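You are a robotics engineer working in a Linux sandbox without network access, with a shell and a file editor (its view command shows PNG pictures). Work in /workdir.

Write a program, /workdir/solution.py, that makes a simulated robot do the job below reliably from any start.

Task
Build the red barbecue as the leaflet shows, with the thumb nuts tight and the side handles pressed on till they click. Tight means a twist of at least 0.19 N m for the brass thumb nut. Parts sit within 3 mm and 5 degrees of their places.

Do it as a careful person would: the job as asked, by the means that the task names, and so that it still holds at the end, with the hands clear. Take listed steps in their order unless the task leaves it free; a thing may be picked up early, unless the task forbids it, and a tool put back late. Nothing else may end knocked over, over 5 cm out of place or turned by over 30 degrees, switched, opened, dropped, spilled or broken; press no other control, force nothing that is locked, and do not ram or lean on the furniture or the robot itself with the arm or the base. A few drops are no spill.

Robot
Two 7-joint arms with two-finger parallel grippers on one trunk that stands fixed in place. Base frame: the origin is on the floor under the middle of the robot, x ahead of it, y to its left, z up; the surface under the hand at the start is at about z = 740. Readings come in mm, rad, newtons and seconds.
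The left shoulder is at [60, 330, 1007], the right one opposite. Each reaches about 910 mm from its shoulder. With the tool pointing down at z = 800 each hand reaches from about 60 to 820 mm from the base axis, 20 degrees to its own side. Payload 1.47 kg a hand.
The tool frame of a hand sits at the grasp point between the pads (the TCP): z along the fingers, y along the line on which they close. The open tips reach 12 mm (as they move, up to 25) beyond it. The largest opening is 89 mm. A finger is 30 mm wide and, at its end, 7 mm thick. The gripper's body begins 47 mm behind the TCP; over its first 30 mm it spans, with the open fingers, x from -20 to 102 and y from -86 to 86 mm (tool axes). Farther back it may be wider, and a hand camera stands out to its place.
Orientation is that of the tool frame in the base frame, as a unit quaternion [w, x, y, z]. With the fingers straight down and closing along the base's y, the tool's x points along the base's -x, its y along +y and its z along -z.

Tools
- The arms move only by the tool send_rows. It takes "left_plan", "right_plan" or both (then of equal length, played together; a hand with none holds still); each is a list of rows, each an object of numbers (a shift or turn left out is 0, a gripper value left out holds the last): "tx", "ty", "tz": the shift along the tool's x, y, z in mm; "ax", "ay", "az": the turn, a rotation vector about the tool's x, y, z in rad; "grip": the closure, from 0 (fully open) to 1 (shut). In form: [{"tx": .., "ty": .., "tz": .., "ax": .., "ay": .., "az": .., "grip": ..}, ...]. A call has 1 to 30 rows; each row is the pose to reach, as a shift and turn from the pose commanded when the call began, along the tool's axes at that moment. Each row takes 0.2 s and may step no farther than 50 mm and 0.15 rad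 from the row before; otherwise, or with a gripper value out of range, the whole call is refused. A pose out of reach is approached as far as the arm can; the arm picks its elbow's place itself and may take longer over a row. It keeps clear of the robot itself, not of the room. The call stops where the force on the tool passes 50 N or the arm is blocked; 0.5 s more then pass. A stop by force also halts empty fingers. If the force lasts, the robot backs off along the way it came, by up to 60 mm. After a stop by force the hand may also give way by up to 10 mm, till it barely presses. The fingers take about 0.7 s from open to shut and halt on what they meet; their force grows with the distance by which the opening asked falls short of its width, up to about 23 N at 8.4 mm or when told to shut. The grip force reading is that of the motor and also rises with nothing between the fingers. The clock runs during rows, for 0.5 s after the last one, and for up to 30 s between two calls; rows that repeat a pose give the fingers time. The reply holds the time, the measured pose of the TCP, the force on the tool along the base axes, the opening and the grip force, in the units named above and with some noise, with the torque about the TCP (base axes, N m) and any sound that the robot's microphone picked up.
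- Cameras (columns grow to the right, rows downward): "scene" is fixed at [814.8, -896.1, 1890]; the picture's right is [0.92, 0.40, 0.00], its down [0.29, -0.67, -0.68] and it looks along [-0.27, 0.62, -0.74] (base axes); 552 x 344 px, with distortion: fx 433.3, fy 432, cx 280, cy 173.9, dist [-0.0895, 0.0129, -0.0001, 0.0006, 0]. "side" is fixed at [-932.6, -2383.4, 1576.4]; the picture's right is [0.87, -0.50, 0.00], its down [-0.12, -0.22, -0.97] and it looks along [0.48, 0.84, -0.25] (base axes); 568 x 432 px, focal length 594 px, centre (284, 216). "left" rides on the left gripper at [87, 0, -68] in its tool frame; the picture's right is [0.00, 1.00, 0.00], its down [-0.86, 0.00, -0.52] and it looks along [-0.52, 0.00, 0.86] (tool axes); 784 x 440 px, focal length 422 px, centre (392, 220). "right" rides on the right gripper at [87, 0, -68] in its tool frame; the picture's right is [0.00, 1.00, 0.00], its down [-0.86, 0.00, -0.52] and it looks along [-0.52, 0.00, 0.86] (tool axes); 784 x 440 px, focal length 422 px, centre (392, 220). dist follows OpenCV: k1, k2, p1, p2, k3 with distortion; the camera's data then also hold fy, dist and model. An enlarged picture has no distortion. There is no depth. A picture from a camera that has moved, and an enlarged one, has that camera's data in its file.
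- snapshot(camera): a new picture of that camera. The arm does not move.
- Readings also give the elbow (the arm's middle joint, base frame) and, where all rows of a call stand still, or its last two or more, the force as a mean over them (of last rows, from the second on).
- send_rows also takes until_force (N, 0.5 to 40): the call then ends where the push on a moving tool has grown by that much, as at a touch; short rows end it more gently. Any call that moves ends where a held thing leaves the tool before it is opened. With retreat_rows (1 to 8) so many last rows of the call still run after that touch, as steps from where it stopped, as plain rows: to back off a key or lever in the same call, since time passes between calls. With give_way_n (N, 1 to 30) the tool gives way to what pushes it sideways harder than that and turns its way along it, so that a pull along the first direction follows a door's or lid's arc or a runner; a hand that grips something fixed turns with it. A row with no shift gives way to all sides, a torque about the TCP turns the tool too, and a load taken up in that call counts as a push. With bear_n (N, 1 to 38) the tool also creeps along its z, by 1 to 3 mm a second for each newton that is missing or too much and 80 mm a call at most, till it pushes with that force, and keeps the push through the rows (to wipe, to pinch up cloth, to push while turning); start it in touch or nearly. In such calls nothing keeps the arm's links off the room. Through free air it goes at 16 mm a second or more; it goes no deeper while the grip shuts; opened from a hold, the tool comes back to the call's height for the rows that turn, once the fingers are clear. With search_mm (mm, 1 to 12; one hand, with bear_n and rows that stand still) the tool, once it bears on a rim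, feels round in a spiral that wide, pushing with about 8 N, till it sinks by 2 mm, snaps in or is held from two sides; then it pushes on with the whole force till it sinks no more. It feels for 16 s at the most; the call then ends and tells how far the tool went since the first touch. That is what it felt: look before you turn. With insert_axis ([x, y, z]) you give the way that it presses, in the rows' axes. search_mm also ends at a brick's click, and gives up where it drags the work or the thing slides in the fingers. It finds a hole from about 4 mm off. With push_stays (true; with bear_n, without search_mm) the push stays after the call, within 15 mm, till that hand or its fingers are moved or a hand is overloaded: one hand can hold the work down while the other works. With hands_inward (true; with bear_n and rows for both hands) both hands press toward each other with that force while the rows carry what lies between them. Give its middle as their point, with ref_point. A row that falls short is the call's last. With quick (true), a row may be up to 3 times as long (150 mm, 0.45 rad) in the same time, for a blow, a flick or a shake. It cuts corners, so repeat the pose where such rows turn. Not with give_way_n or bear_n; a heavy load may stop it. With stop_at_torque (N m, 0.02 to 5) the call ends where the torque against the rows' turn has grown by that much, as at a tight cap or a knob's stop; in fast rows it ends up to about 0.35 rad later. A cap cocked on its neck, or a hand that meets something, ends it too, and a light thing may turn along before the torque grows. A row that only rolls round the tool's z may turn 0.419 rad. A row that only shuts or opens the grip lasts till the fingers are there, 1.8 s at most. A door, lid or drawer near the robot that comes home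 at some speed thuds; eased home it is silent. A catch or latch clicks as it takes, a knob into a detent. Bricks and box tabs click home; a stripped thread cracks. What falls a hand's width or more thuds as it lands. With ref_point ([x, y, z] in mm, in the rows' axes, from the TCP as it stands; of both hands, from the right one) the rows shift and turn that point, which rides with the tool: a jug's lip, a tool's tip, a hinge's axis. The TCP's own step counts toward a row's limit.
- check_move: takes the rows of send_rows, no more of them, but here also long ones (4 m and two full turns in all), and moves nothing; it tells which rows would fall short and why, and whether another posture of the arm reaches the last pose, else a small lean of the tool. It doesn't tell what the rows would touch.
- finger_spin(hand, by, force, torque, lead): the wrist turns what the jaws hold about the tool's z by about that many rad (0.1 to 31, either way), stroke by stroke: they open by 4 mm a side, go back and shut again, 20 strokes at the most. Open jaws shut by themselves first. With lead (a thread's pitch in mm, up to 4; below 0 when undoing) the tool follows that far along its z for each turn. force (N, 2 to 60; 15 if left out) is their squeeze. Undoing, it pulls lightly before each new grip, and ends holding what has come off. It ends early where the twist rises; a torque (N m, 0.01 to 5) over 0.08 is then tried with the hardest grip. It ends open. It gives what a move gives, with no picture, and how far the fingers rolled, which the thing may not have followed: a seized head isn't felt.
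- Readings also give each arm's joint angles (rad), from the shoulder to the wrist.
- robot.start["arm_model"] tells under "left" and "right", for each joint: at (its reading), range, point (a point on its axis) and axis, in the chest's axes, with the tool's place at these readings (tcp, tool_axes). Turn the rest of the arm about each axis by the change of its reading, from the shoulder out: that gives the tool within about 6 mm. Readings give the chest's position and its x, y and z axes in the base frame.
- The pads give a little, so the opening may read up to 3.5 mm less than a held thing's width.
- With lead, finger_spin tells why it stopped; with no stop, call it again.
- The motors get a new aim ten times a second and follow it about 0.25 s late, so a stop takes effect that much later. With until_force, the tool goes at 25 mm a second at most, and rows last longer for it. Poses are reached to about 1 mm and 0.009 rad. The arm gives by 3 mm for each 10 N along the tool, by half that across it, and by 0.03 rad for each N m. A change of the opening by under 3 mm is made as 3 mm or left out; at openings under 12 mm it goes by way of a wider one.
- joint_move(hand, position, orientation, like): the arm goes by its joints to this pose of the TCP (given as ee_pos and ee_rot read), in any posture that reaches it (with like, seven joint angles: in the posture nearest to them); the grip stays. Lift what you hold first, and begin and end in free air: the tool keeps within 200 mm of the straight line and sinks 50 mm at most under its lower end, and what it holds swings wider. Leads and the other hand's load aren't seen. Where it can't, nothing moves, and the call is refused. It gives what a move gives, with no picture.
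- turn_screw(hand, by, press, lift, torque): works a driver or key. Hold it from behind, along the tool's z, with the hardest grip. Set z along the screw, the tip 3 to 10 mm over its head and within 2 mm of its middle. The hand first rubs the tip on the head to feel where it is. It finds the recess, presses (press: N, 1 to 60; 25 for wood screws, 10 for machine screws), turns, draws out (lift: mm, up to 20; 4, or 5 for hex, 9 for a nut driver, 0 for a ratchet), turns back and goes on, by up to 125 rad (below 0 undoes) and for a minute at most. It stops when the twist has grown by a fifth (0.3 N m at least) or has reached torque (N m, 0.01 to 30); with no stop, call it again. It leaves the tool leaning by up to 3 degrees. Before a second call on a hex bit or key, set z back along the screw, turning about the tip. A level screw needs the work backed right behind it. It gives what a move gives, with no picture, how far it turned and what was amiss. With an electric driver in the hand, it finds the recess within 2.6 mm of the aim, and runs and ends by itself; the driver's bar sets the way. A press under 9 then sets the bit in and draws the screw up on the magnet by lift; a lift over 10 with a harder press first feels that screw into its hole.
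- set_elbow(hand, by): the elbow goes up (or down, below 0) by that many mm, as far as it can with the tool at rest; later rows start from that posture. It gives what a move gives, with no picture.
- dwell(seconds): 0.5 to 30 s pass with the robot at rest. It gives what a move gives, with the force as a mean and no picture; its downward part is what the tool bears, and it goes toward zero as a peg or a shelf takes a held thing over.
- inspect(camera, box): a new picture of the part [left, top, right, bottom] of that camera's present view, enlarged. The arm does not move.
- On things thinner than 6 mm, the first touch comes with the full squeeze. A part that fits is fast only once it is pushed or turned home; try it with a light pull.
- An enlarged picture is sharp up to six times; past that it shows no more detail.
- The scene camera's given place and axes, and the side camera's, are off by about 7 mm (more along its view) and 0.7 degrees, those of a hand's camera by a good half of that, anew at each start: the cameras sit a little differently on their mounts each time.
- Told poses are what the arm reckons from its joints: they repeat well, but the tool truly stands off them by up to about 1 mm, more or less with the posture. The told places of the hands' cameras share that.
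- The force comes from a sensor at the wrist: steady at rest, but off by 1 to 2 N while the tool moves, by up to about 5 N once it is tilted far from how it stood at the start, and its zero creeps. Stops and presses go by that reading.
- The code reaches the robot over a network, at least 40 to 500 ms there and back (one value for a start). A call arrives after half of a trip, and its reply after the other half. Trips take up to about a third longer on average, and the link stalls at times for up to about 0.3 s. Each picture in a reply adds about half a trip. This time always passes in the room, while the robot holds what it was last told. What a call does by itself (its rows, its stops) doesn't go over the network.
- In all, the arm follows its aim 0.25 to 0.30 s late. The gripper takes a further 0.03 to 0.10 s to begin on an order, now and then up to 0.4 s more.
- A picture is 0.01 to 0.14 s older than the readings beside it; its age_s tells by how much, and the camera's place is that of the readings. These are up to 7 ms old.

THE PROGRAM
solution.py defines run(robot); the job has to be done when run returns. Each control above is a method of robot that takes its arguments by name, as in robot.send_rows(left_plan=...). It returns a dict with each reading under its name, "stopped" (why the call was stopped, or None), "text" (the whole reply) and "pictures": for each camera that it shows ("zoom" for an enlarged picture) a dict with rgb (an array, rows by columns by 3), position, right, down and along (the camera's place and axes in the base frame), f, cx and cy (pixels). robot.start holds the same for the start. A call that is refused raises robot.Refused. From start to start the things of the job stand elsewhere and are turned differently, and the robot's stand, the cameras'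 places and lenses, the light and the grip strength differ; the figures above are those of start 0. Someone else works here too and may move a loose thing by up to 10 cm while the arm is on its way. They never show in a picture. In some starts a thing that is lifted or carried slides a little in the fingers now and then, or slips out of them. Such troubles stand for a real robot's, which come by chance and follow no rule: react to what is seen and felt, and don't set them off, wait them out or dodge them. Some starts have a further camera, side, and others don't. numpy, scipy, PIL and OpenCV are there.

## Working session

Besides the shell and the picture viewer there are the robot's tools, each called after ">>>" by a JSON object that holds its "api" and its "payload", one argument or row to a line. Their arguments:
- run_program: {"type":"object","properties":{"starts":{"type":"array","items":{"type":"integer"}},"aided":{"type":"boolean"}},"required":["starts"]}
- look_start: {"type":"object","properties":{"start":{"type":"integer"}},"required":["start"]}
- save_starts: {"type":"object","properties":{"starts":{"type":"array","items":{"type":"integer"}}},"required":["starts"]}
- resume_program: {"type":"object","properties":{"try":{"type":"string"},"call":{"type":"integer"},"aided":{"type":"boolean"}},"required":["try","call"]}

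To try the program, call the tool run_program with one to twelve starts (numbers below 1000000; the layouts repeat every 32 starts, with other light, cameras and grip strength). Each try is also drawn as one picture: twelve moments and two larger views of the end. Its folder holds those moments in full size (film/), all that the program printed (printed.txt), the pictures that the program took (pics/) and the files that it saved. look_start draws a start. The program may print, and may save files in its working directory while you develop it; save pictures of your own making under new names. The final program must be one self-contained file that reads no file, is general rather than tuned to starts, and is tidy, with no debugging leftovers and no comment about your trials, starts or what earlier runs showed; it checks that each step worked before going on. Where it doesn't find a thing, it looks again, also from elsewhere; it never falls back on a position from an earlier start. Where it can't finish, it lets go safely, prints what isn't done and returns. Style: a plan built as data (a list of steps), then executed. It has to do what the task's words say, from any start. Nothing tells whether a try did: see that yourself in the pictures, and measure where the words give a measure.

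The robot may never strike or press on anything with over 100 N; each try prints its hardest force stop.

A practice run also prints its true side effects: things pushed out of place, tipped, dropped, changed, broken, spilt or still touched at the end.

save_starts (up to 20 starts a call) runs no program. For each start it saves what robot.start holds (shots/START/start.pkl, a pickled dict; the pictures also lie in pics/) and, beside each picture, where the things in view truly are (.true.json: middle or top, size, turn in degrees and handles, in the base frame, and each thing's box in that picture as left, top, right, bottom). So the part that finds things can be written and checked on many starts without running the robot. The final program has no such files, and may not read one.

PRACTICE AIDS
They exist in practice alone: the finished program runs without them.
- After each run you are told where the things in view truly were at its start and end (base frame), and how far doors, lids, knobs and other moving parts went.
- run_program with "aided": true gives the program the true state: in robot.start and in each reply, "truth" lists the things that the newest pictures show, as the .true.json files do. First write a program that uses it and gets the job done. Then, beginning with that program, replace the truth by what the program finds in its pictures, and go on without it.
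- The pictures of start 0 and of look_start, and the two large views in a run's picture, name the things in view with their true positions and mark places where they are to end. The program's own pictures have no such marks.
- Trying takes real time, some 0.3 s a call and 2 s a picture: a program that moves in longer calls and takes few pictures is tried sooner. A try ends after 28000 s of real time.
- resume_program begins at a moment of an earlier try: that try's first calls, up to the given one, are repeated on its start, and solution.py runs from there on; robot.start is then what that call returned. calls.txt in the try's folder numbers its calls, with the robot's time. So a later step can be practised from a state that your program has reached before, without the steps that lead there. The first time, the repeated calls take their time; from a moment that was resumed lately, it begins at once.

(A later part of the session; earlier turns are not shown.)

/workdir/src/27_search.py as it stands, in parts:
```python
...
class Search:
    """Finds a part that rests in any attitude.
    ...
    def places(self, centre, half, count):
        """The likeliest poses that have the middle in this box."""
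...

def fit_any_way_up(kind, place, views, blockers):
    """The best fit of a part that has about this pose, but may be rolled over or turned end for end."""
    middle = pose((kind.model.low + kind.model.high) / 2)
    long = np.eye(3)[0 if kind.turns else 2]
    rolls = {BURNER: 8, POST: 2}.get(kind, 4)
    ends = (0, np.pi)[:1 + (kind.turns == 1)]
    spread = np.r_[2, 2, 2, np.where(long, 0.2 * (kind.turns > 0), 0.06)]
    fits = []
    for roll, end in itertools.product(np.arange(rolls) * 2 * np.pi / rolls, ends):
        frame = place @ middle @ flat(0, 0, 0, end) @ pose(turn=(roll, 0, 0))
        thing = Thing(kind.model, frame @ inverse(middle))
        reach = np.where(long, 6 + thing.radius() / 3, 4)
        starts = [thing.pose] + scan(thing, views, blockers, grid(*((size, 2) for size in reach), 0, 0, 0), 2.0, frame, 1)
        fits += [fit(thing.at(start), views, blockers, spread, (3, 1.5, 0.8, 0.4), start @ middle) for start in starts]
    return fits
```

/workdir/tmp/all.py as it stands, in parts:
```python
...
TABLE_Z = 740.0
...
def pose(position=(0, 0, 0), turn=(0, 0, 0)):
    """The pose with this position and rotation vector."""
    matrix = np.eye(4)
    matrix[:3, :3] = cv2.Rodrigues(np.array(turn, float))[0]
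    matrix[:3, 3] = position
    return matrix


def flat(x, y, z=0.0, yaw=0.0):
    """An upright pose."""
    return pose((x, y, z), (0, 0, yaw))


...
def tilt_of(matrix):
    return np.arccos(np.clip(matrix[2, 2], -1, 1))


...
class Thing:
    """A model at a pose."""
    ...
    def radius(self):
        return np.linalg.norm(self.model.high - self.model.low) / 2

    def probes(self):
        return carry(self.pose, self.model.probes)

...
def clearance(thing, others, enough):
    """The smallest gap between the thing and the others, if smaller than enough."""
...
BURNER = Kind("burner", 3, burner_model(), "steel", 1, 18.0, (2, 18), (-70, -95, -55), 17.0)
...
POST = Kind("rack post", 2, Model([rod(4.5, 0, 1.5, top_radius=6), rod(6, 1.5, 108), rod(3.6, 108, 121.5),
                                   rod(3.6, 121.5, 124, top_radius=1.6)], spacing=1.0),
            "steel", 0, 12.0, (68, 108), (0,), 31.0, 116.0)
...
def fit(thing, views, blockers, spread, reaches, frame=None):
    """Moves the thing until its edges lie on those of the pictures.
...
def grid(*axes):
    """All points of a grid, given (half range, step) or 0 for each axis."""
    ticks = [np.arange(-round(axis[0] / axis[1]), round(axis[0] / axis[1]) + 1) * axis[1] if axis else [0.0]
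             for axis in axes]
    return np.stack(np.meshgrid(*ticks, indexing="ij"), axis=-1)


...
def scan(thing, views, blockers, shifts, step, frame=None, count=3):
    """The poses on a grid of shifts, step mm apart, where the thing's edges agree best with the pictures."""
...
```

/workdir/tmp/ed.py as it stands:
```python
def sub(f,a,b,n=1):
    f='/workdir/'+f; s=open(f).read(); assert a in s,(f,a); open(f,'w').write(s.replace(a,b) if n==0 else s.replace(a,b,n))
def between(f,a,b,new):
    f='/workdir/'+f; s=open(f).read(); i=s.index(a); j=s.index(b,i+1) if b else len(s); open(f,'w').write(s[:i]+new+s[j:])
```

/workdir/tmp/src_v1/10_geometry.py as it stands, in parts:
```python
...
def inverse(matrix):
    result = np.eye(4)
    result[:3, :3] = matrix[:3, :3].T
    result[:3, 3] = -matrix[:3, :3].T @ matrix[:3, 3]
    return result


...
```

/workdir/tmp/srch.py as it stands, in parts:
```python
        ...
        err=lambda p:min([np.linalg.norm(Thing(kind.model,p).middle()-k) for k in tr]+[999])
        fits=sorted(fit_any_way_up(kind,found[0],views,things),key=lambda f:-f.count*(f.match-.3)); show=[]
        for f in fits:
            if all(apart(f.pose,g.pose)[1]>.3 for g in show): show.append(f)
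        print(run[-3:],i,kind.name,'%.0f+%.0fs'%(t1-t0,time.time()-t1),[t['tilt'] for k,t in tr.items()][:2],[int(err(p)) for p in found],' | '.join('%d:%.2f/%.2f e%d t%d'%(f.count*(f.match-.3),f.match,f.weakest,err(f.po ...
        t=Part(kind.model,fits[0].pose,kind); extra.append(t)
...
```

```bash
cd /workdir/tmp && python3 - <<'E'
from ed import *
between('src/27_search.py','def fit_any_way_up(',None,'''def rests(thing, things):
    """Whether the thing touches the table or one of the things, without sinking into any."""
    return -4 < min(clearance(thing, things, 8), thing.probes()[:, 2].min() - TABLE_Z) < 5


def fit_any_way_up(kind, places, views, things):
    """The best fit of a part that has about one of these poses, but may be rolled over or turned end for end."""
    middle, long = pose((kind.model.low + kind.model.high) / 2), np.eye(3)[0 if kind.turns else 2]
    spread = np.r_[2, 2, 2, np.where(long, 0.2 * (kind.turns > 0), 0.06)]
    rolls = {BURNER: 8, POST: 2}.get(kind, 4)

    def tried(place):
        thing = Thing(kind.model, place)
        thing.pose = fit(thing, views, things, spread, (3, 1.5), place @ middle).pose
        shifts = grid(*((size, 1.5) for size in 1.5 + long * thing.radius() / 2), 0, 0, 0)
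        thing.pose = scan(thing, views, things, shifts, 1.5, thing.pose @ middle, 1)[0]
        return fit(thing, views, things, spread, (1.5, 0.8, 0.4), thing.pose @ middle)

    def support(seen):
        upright = 1.05 if tilt_of(seen.pose) < 0.8 else 1.0
        return seen.count * (seen.match - 0.25) * upright * (1.0 if rests(Thing(kind.model, seen.pose), things) else 0.6)

    def turned(place):
        return [tried(place @ middle @ flat(0, 0, 0, end) @ pose(turn=(roll, 0, 0)) @ inverse(middle))
                for roll in np.arange(rolls) * 2 * np.pi / rolls for end in (0, np.pi)[:1 + (kind.turns == 1)]]

    best = max(turned(places[0]) + [tried(place) for place in places[1:]], key=support)
    fits = [best] + turned(best.pose)
    DEBUG[:] = [(support(f), f) for f in sorted(fits, key=support)[::-1]]
    return max(fits, key=support)
DEBUG = []
''')
sub('tmp/srch.py','''fits=sorted(fit_any_way_up(kind,found[0],views,things),key=lambda f:-f.count*(f.match-.3)); show=[]''','''c=Thing(kind.model,found[0]).middle(); fit_any_way_up(kind,Search(kind,views,things,c).places(c,np.ones(3)*(25+Thing(kind.model,found[0]).radius()/3),3),views,things); fits=[f for _,f in DEBUG]; show=[]
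        for s_,f in DEBUG: f.s=s_''')
sub('tmp/srch.py','(f.count*(f.match-.3),','(f.s,')
E
cd /workdir; export OMP_NUM_THREADS=1 OPENBLAS_NUM_THREADS=1; python3 tmp/srch.py 036_start218 036_start219 036_start221 036_start222 036_start223 > tmp/o1.txt & python3 tmp/srch.py 036_start220 036_start226 036_start224 036_start225 036_start227 > tmp/o2.txt; wait; cat tmp/o1.txt tmp/o2.txt | cut -c1-125
```

```text
218 0 side handle 5+5s [] [999, 999, 999] 746:0.62/0.49 e999 t36 | 692:0.57/0.48 e999 t143 | 533:0.48/0.47 e999 t89
218 1 burner 4+13s [75] [6, 61, 42] 1570:0.67/0.66 e1 t74 | 1214:0.52/0.49 e2 t15 | 934:0.51/0.49 e2 t73
218 2 burner 4+13s [0] [2, 32, 26] 2154:0.69/0.69 e1 t1 | 850:0.51/0.48 e30 t90 | 644:0.48/0.39 e48 t14
218 3 flame channel 4+4s [90] [1] 720:0.76/0.57 e3 t96 | 716:0.80/0.61 e3 t83 | 426:0.56/0.30 e3 t168
218 4 side handle 4+5s [] [999, 999] 832:0.65/0.67 e999 t87 | 645:0.62/0.50 e999 t2 | 450:0.49/0.50 e999 t178
218 5 heat tent 5+7s [22] [16, 50, 46] 490:0.41/0.28 e51 t101 | 393:0.40/0.25 e51 t81 | 123:0.32/0.20 e49 t12
218 6 rack post 5+4s [90] [20, 30, 14] 295:0.65/0.63 e6 t94 | 286:0.66/0.67 e7 t83
219 0 heat tent 5+7s [48] [7, 29, 15] 1861:0.74/0.53 e2 t48 | 378:0.34/0.26 e10 t123 | 183:0.29/0.28 e2 t132
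219 1 rack post 5+5s [90] [10, 22, 33] 500:0.73/0.70 e2 t91 | 243:0.65/0.63 e2 t83
219 2 grease cup 5+5s [80] [3] 306:0.34/0.30 e2 t34 | 188:0.31/0.30 e6 t144 | 110:0.29/0.26 e2 t63
219 3 grate 5+6s [4] [4, 17, 38] 2620:0.75/0.59 e1 t3 | 2498:0.75/0.60 e1 t176 | 218:0.35/0.38 e5 t88
219 4 warming rack 5+8s [8] [7, 25, 26] 2645:0.64/0.55 e2 t7 | 2170:0.59/0.37 e10 t171 | 700:0.47/0.35 e6 t95
221 0 flame channel 4+5s [0] [2] 816:0.66/0.59 e1 t2 | 701:0.68/0.62 e1 t177 | 691:0.67/0.54 e1 t92
221 1 side handle 5+6s [] [999, 999, 999] 406:0.58/0.50 e999 t0 | 346:0.52/0.45 e999 t81 | 337:0.55/0.47 e999 t85
221 2 heat tent 5+8s [158] [3, 18, 24] 2538:0.74/0.73 e0 t156 | 526:0.47/0.43 e13 t56 | 428:0.42/0.30 e3 t22
221 3 rack post 5+5s [80] [21, 28, 8] 340:0.50/0.44 e13 t100 | 265:0.48/0.41 e12 t74
221 4 grate 5+7s [180] [2, 51, 27] 1742:0.60/0.52 e1 t0 | 1647:0.60/0.52 e1 t179 | 219:0.37/0.31 e3 t92
222 0 grate 5+7s [2] [3, 25, 56] 2386:0.69/0.67 e1 t1 | 2267:0.69/0.67 e1 t178 | 208:0.35/0.32 e7 t91
222 2 flame channel 4+5s [8] [9, 136, 120] 855:0.66/0.63 e0 t7 | 666:0.63/0.61 e0 t172 | 646:0.61/0.63 e0 t84
222 3 side handle 5+5s [] [999, 999] 898:0.65/0.59 e999 t83 | 658:0.60/0.53 e999 t4 | 614:0.55/0.47 e999 t174
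222 4 burner 4+13s [117] [3, 160, 30] 1233:0.63/0.63 e2 t116 | 831:0.51/0.50 e1 t141 | 726:0.47/0.29 e2 t121
222 5 burner 5+15s [22] [1, 29, 66] 351:0.44/0.39 e37 t7 | 348:0.40/0.33 e4 t14 | 259:0.41/0.33 e29 t86
223 0 burner 5+14s [117] [7, 27, 47] 920:0.54/0.51 e2 t139 | 900:0.52/0.46 e4 t94 | 714:0.41/0.25 e22 t40
223 1 burner 5+13s [166] [3, 33, 22] 1067:0.61/0.49 e1 t164 | 703:0.50/0.34 e31 t178 | 530:0.45/0.25 e2 t16
223 2 heat tent 5+7s [158] [3, 27, 27] 2504:0.77/0.75 e2 t157 | 1063:0.52/0.35 e6 t13 | 145:0.32/0.37 e9 t66
223 3 rack post 4+4s [85] [67, 69, 54] 195:0.69/0.71 e65 t85 | 182:0.66/0.67 e65 t92
223 4 grease cup 4+5s [29] [8] 692:0.47/0.47 e7 t173 | 370:0.46/0.43 e5 t9 | 182:0.36/0.36 e2 t81
223 5 grate 4+6s [52] [17, 24] 1004:0.48/0.29 e27 t80 | 971:0.48/0.25 e29 t99 | 359:0.30/0.25 e30 t10
220 1 flame channel 4+4s [90] [2] 613:0.66/0.60 e1 t84 | 550:0.63/0.58 e1 t96 | 315:0.47/0.31 e1 t175
220 2 side handle 4+5s [] [999, 999] 850:0.65/0.56 e999 t85 | 622:0.59/0.42 e999 t3 | 598:0.54/0.52 e999 t177
220 3 burner 4+12s [0] [6, 23, 31] 682:0.57/0.53 e0 t4 | 326:0.48/0.47 e2 t115 | 294:0.48/0.39 e1 t29
220 4 burner 4+14s [58] [13, 40, 25] 564:0.48/0.41 e8 t61 | 389:0.39/0.31 e7 t8 | 367:0.40/0.37 e9 t71
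220 5 flame channel 4+5s [90] [1] 769:0.71/0.65 e1 t96 | 756:0.72/0.68 e1 t84 | 423:0.50/0.31 e3 t162
220 6 heat tent 5+7s [158] [3, 39, 28] 2166:0.74/0.72 e1 t156 | 573:0.53/0.28 e3 t22 | 436:0.48/0.26 e10 t60
226 0 side handle 5+5s [] [999, 999] 482:0.50/0.46 e999 t135 | 426:0.45/0.37 e999 t123 | 375:0.46/0.43 e999 t40
226 1 heat tent 5+7s [86] [44, 5, 29] 2187:0.78/0.65 e0 t85 | 953:0.49/0.30 e2 t94 | 260:0.31/0.24 e3 t5
226 2 rack post 5+4s [90] [6, 18, 28] 579:0.63/0.64 e2 t91 | 489:0.55/0.60 e2 t88
226 3 grease cup 5+5s [82] [13, 29, 104] 365:0.36/0.33 e2 t163 | 214:0.37/0.34 e3 t17 | 102:0.29/0.29 e10 t109
226 4 grate 5+7s [21] [8, 27, 24] 3127:0.73/0.60 e0 t21 | 2975:0.72/0.60 e0 t158 | 246:0.39/0.25 e5 t92
226 5 warming rack 5+9s [1] [33, 38, 38] 1657:0.53/0.47 e15 t18 | 997:0.43/0.41 e22 t68 | 903:0.41/0.38 e15 t158
226 7 flame channel 4+4s [90] [2, 113, 94] 981:0.80/0.70 e2 t96 | 950:0.80/0.71 e1 t83 | 660:0.64/0.40 e1 t172
224 0 rack post 5+4s [90] [221, 233, 216] 183:0.57/0.53 e228 t78 | 19:0.69/0.69 e231 t99
224 1 grate 5+7s [0] [3, 24, 41] 3079:0.75/0.64 e1 t0 | 2931:0.75/0.64 e1 t179 | 514:0.47/0.23 e7 t86
224 3 flame channel 5+5s [11] [1, 250, 232] 1265:0.83/0.84 e1 t11 | 1057:0.82/0.83 e1 t168 | 769:0.63/0.61 e1 t88
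224 4 side handle 5+6s [] [999, 999] 1081:0.77/0.75 e999 t2 | 858:0.62/0.60 e999 t178 | 749:0.56/0.55 e999 t91
224 5 burner 5+14s [118] [18, 57, 229] 402:0.34/0.29 e25 t40 | 399:0.38/0.34 e16 t122 | 284:0.31/0.27 e24 t22
225 0 flame channel 4+4s [0] [0, 164, 42] 912:0.67/0.62 e1 t0 | 748:0.65/0.52 e1 t90 | 730:0.65/0.53 e1 t89
225 1 side handle 4+5s [] [999, 999, 999] 810:0.63/0.61 e999 t178 | 723:0.62/0.57 e999 t1 | 624:0.52/0.55 e999 t89
225 2 burner 4+12s [61] [217, 238, 269] 103:0.31/0.24 e242 t20 | 88:0.32/0.25 e243 t81 | 88:0.34/0.24 e245 t149
225 3 burner 5+14s [61, 18] [2, 30, 27] 1266:0.52/0.51 e1 t22 | 966:0.46/0.43 e1 t3 | 498:0.41/0.39 e1 t101
225 4 rack post 5+5s [24] [8, 67, 12] 673:0.68/0.66 e0 t24 | 341:0.62/0.62 e13 t155
227 0 warming rack 5+9s [2] [8, 87, 68] 2353:0.63/0.62 e1 t1 | 2073:0.61/0.38 e10 t178 | 412:0.41/0.37 e1 t96
227 2 flame channel 4+4s [90, 0] [556, 456, 460] 126:0.46/0.28 e537 t60 | 114:0.44/0.29 e536 t119 | 60:0.34/0.20 e537 t150
227 3 side handle 5+5s [] [999, 999, 999] 915:0.67/0.70 e999 t84 | 900:0.74/0.56 e999 t4 | 810:0.65/0.60 e999 t174
227 4 burner 5+14s [16] [8, 26, 29] 1525:0.57/0.47 e0 t17 | 716:0.46/0.30 e5 t97 | 658:0.44/0.29 e1 t73
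227 5 burner 4+11s [0] [1, 39, 29] 1384:0.53/0.50 e1 t1 | 317:0.39/0.31 e4 t85 | 311:0.45/0.42 e10 t168
```

```bash
cd /workdir && cat dev/sim.py; cat tmp/cfg.py; cat tmp/pre.txt; cat tmp/top.py | head -30
```

```text
"""kinematic dry run of the plan from a checkpoint, with perfect perception: sim.py RUN[:KEY] ..."""
exec(open('/workdir/dev/offb.py').read())
LOG = []
def locate(thing, views, blockers, spread, bounds, frame):
    counts = [len(visible_edges(thing, v, blockers)[0]) for v in views]
    full = len(visible_edges(thing, Sight(looking_at(thing.middle(), 600, 0) @ CAMERA_IN_TOOL), [])[0])
    if sum(counts) < 0.25 * full and thing.model is not FIREBOX: LOG.append(f'POOR SIGHT {counts}/{full}')
    return Fit(thing.pose, 1.0, 1.0) if sum(counts) > 5 else Fit(thing.pose)
def fit(thing, *a): return Fit(thing.pose, 1.0, 1.0)
class Sim(Builder):
    clock = 0
    def put(self, hand, tool, joints):
        x, y, z, w = Rotation.from_matrix(tool[:3, :3]).as_quat(); self.aim[hand] = tool
        self.state.update({f'{hand}_ee_pos': tool[:3, 3], f'{hand}_ee_rot': [w, x, y, z], f'{hand}_joint angles': joints})
    def call(self, control, **k):
        for hand in HANDS:
            if hand + '_plan' in k: self.grip(hand, 88.7 * (1 - k[hand + '_plan'][-1]['grip']))
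    def grip(self, hand, opening):
        w = self.way
        if opening == 0 and w and not w.dragged and w.hand == hand and apart(w.part.pose @ w.hold, self.aim[hand])[0] < 5: opening = w.part.kind.width
        self.state[f'{hand}_gripper_width'] = opening
    def touches(self, hand, tool):
        if tool[2, 3] >= self.aim[hand][2, 3] - 1e-6: return hand in self.held and self.way.part.kind is NUT and self.threaded
        if hand in self.held:
            part, T = self.held[hand]; at = part.at(tool @ T)
            return at.probes()[:, 2].min() < TABLE_Z or (np.linalg.norm((at.pose - self.way.end)[:2, 3]) < 3 and at.pose[2, 3] < self.way.end[2, 3])
        return self.opening(hand) < 1 and clearance(self.gripper(hand, tool), [self.way.part], 1) < -0.3
    threaded = False
    def start_thread(self, hand): self.threaded = True; r = super().start_thread(hand); self.threaded = False; return r
    def send(self, hand, poses, openings=(), **options):
        self.clock += 0.2 * len(poses) + 0.8
        for p in poses:
            j = best_posture(hand, p, self.joints(hand), 1.0)[0]
            if j is None: LOG.append(f'unreach {hand} {p[:3, 3].round()}'); j = self.joints(hand)
            if 'until_force' in options and self.touches(hand, p): return 'touch'
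            self.put(hand, p, j)
        if len(openings): self.state[f'{hand}_gripper_width'] = openings[-1]
        if 'bear_n' in options: self.heard += 'snap'
        return 'torque' if 'stop_at_torque' in options else None
    def swing(self, hand, tool, joints): self.put(hand, tool, joints); self.clock += 3.5
    def snap(self, hand, zoom_on=None): return self.sight(hand, self.tool(hand))
    def inspect_nut(self, part): self.look_round(part, 2)
    def put_down(self, hand, place):
        part = self.held[hand][0]; super().put_down(hand, place); t = tilt_of(part.pose)
        if t > 0.02:
            axis = unit(np.cross(UP, part.pose[:3, 2])); goal = 0 if t < 0.8 else np.pi / 2
            part.pose[:3, :3] = pose(turn=axis * (goal - t))[:3, :3] @ part.pose[:3, :3]; part.pose = on_table(part, part.pose)
    def choose_way(self, step, later):
        w, direct = super().choose_way(step, later)
        LOG.append(f"{'' if direct and w.cost < 3 else '*'}{w.hand[0]}{w.cost:.1f}/{np.arcsin((w.start @ w.hold)[2, 0]):.1f}" + (f' drag {(w.end - w.start)[:2, 3].round()}' if w.dragged else '' if direct else f' via {w.end[:3, 3].round()}'))
        return w, direct
    def post_lookout(self, way):
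        super().post_lookout(way)
        if not self.lookout: LOG.append('NO LOOKOUT')
    def follow(self, hand, goal):
        r = super().follow(hand, goal)
        if not r and self.lookout and goal is self.lookout[0]: LOG.append('LOOKOUT BLOCKED')
        return r
def simulate(name, steps=range(20), edit=None):
    run, *key = name.split(':'); d = glob.glob(f'/workdir/runs/{run}*')[0]
    key = int(key[0]) if key else min(pickle.load(open(d + '/ck.pkl', 'rb')))
    b = builder_at(run, key); b.__class__ = Sim; t0 = time.time(); out = []
    if edit: edit(b)
    for k in steps:
        LOG.clear()
        for leg in range(6):
            if b.done(PLAN[k]): break
            try: b.advance(PLAN[k])
            except Trouble as e:
                LOG.append(f'TROUBLE {e}')
                try: b.free_hands()
                except Trouble as e: LOG.append(f'IN RECOVERY {e}'); b.held.clear()
                if sum('TROUBLE' in l for l in LOG) > 1: break
        if not b.done(PLAN[k]):
            LOG.append('NOT DONE'); loose = [p for p in b.parts if p.kind is PLAN[k].kind and not p.step]
            if loose: p = loose[0]; LOG.append(str(carry(inverse(b.firebox.pose), p.middle()).round())); p.pose = b.firebox.pose @ PLAN[k].seat; p.step = PLAN[k]; p.fastened = True
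        if len(LOG) > 1 + (PLAN[k].kind is NUT) or any(l[0] == '*' for l in LOG): out.append(f'{k}: ' + ' '.join(dict.fromkeys(LOG)))
    try: b.go_home()
    except Trouble as e: out.append(f'HOME {e}')
    print(run, '%.0fs' % (time.time() - t0), 'clock %.0f' % b.clock, '\n    '.join([''] + out), flush=True); return b
if __name__ == '__main__':
    for name in sys.argv[1:]: simulate(name)
skip = lambda s: []
"""top.py RUN[:KEY] ... : plan view of the known things"""
exec(open('/workdir/dev/offb.py').read())
def plan_view(b, extra=(), s=0.8):
    im = np.full((int(850 * s), int(1400 * s), 3), 255, np.uint8); c = b.table.pose[:3, 3]
    def px(P): return np.c_[(c[1] + 700 - P[:, 1]) * s, (c[0] + 400 - P[:, 0]) * s].round().astype(np.int32)
    for t in [b.table] + b.obstacles() + list(extra):
        col = (0, 0, 255) if t in extra else (0, 160, 200) if getattr(t, 'kind', None) is NUT else (0, 0, 0) if hasattr(t, 'kind') else (180, 120, 60)
        for so in t.model.solids: cv2.polylines(im, [cv2.convexHull(px(carry(t.pose, so.reshape(-1, 3))))], True, col, 1)
    return im
if __name__ == '__main__':
    ims = []
    for name in sys.argv[1:]:
        run, *key = name.split(':'); key = int(key[0]) if key else min(pickle.load(open(glob.glob(f'/workdir/runs/{run}*')[0] + '/ck.pkl', 'rb')))
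        ims.append(plan_view(builder_at(run, key)))
    cv2.imwrite('/workdir/tmp/a.png', np.vstack(ims))
```

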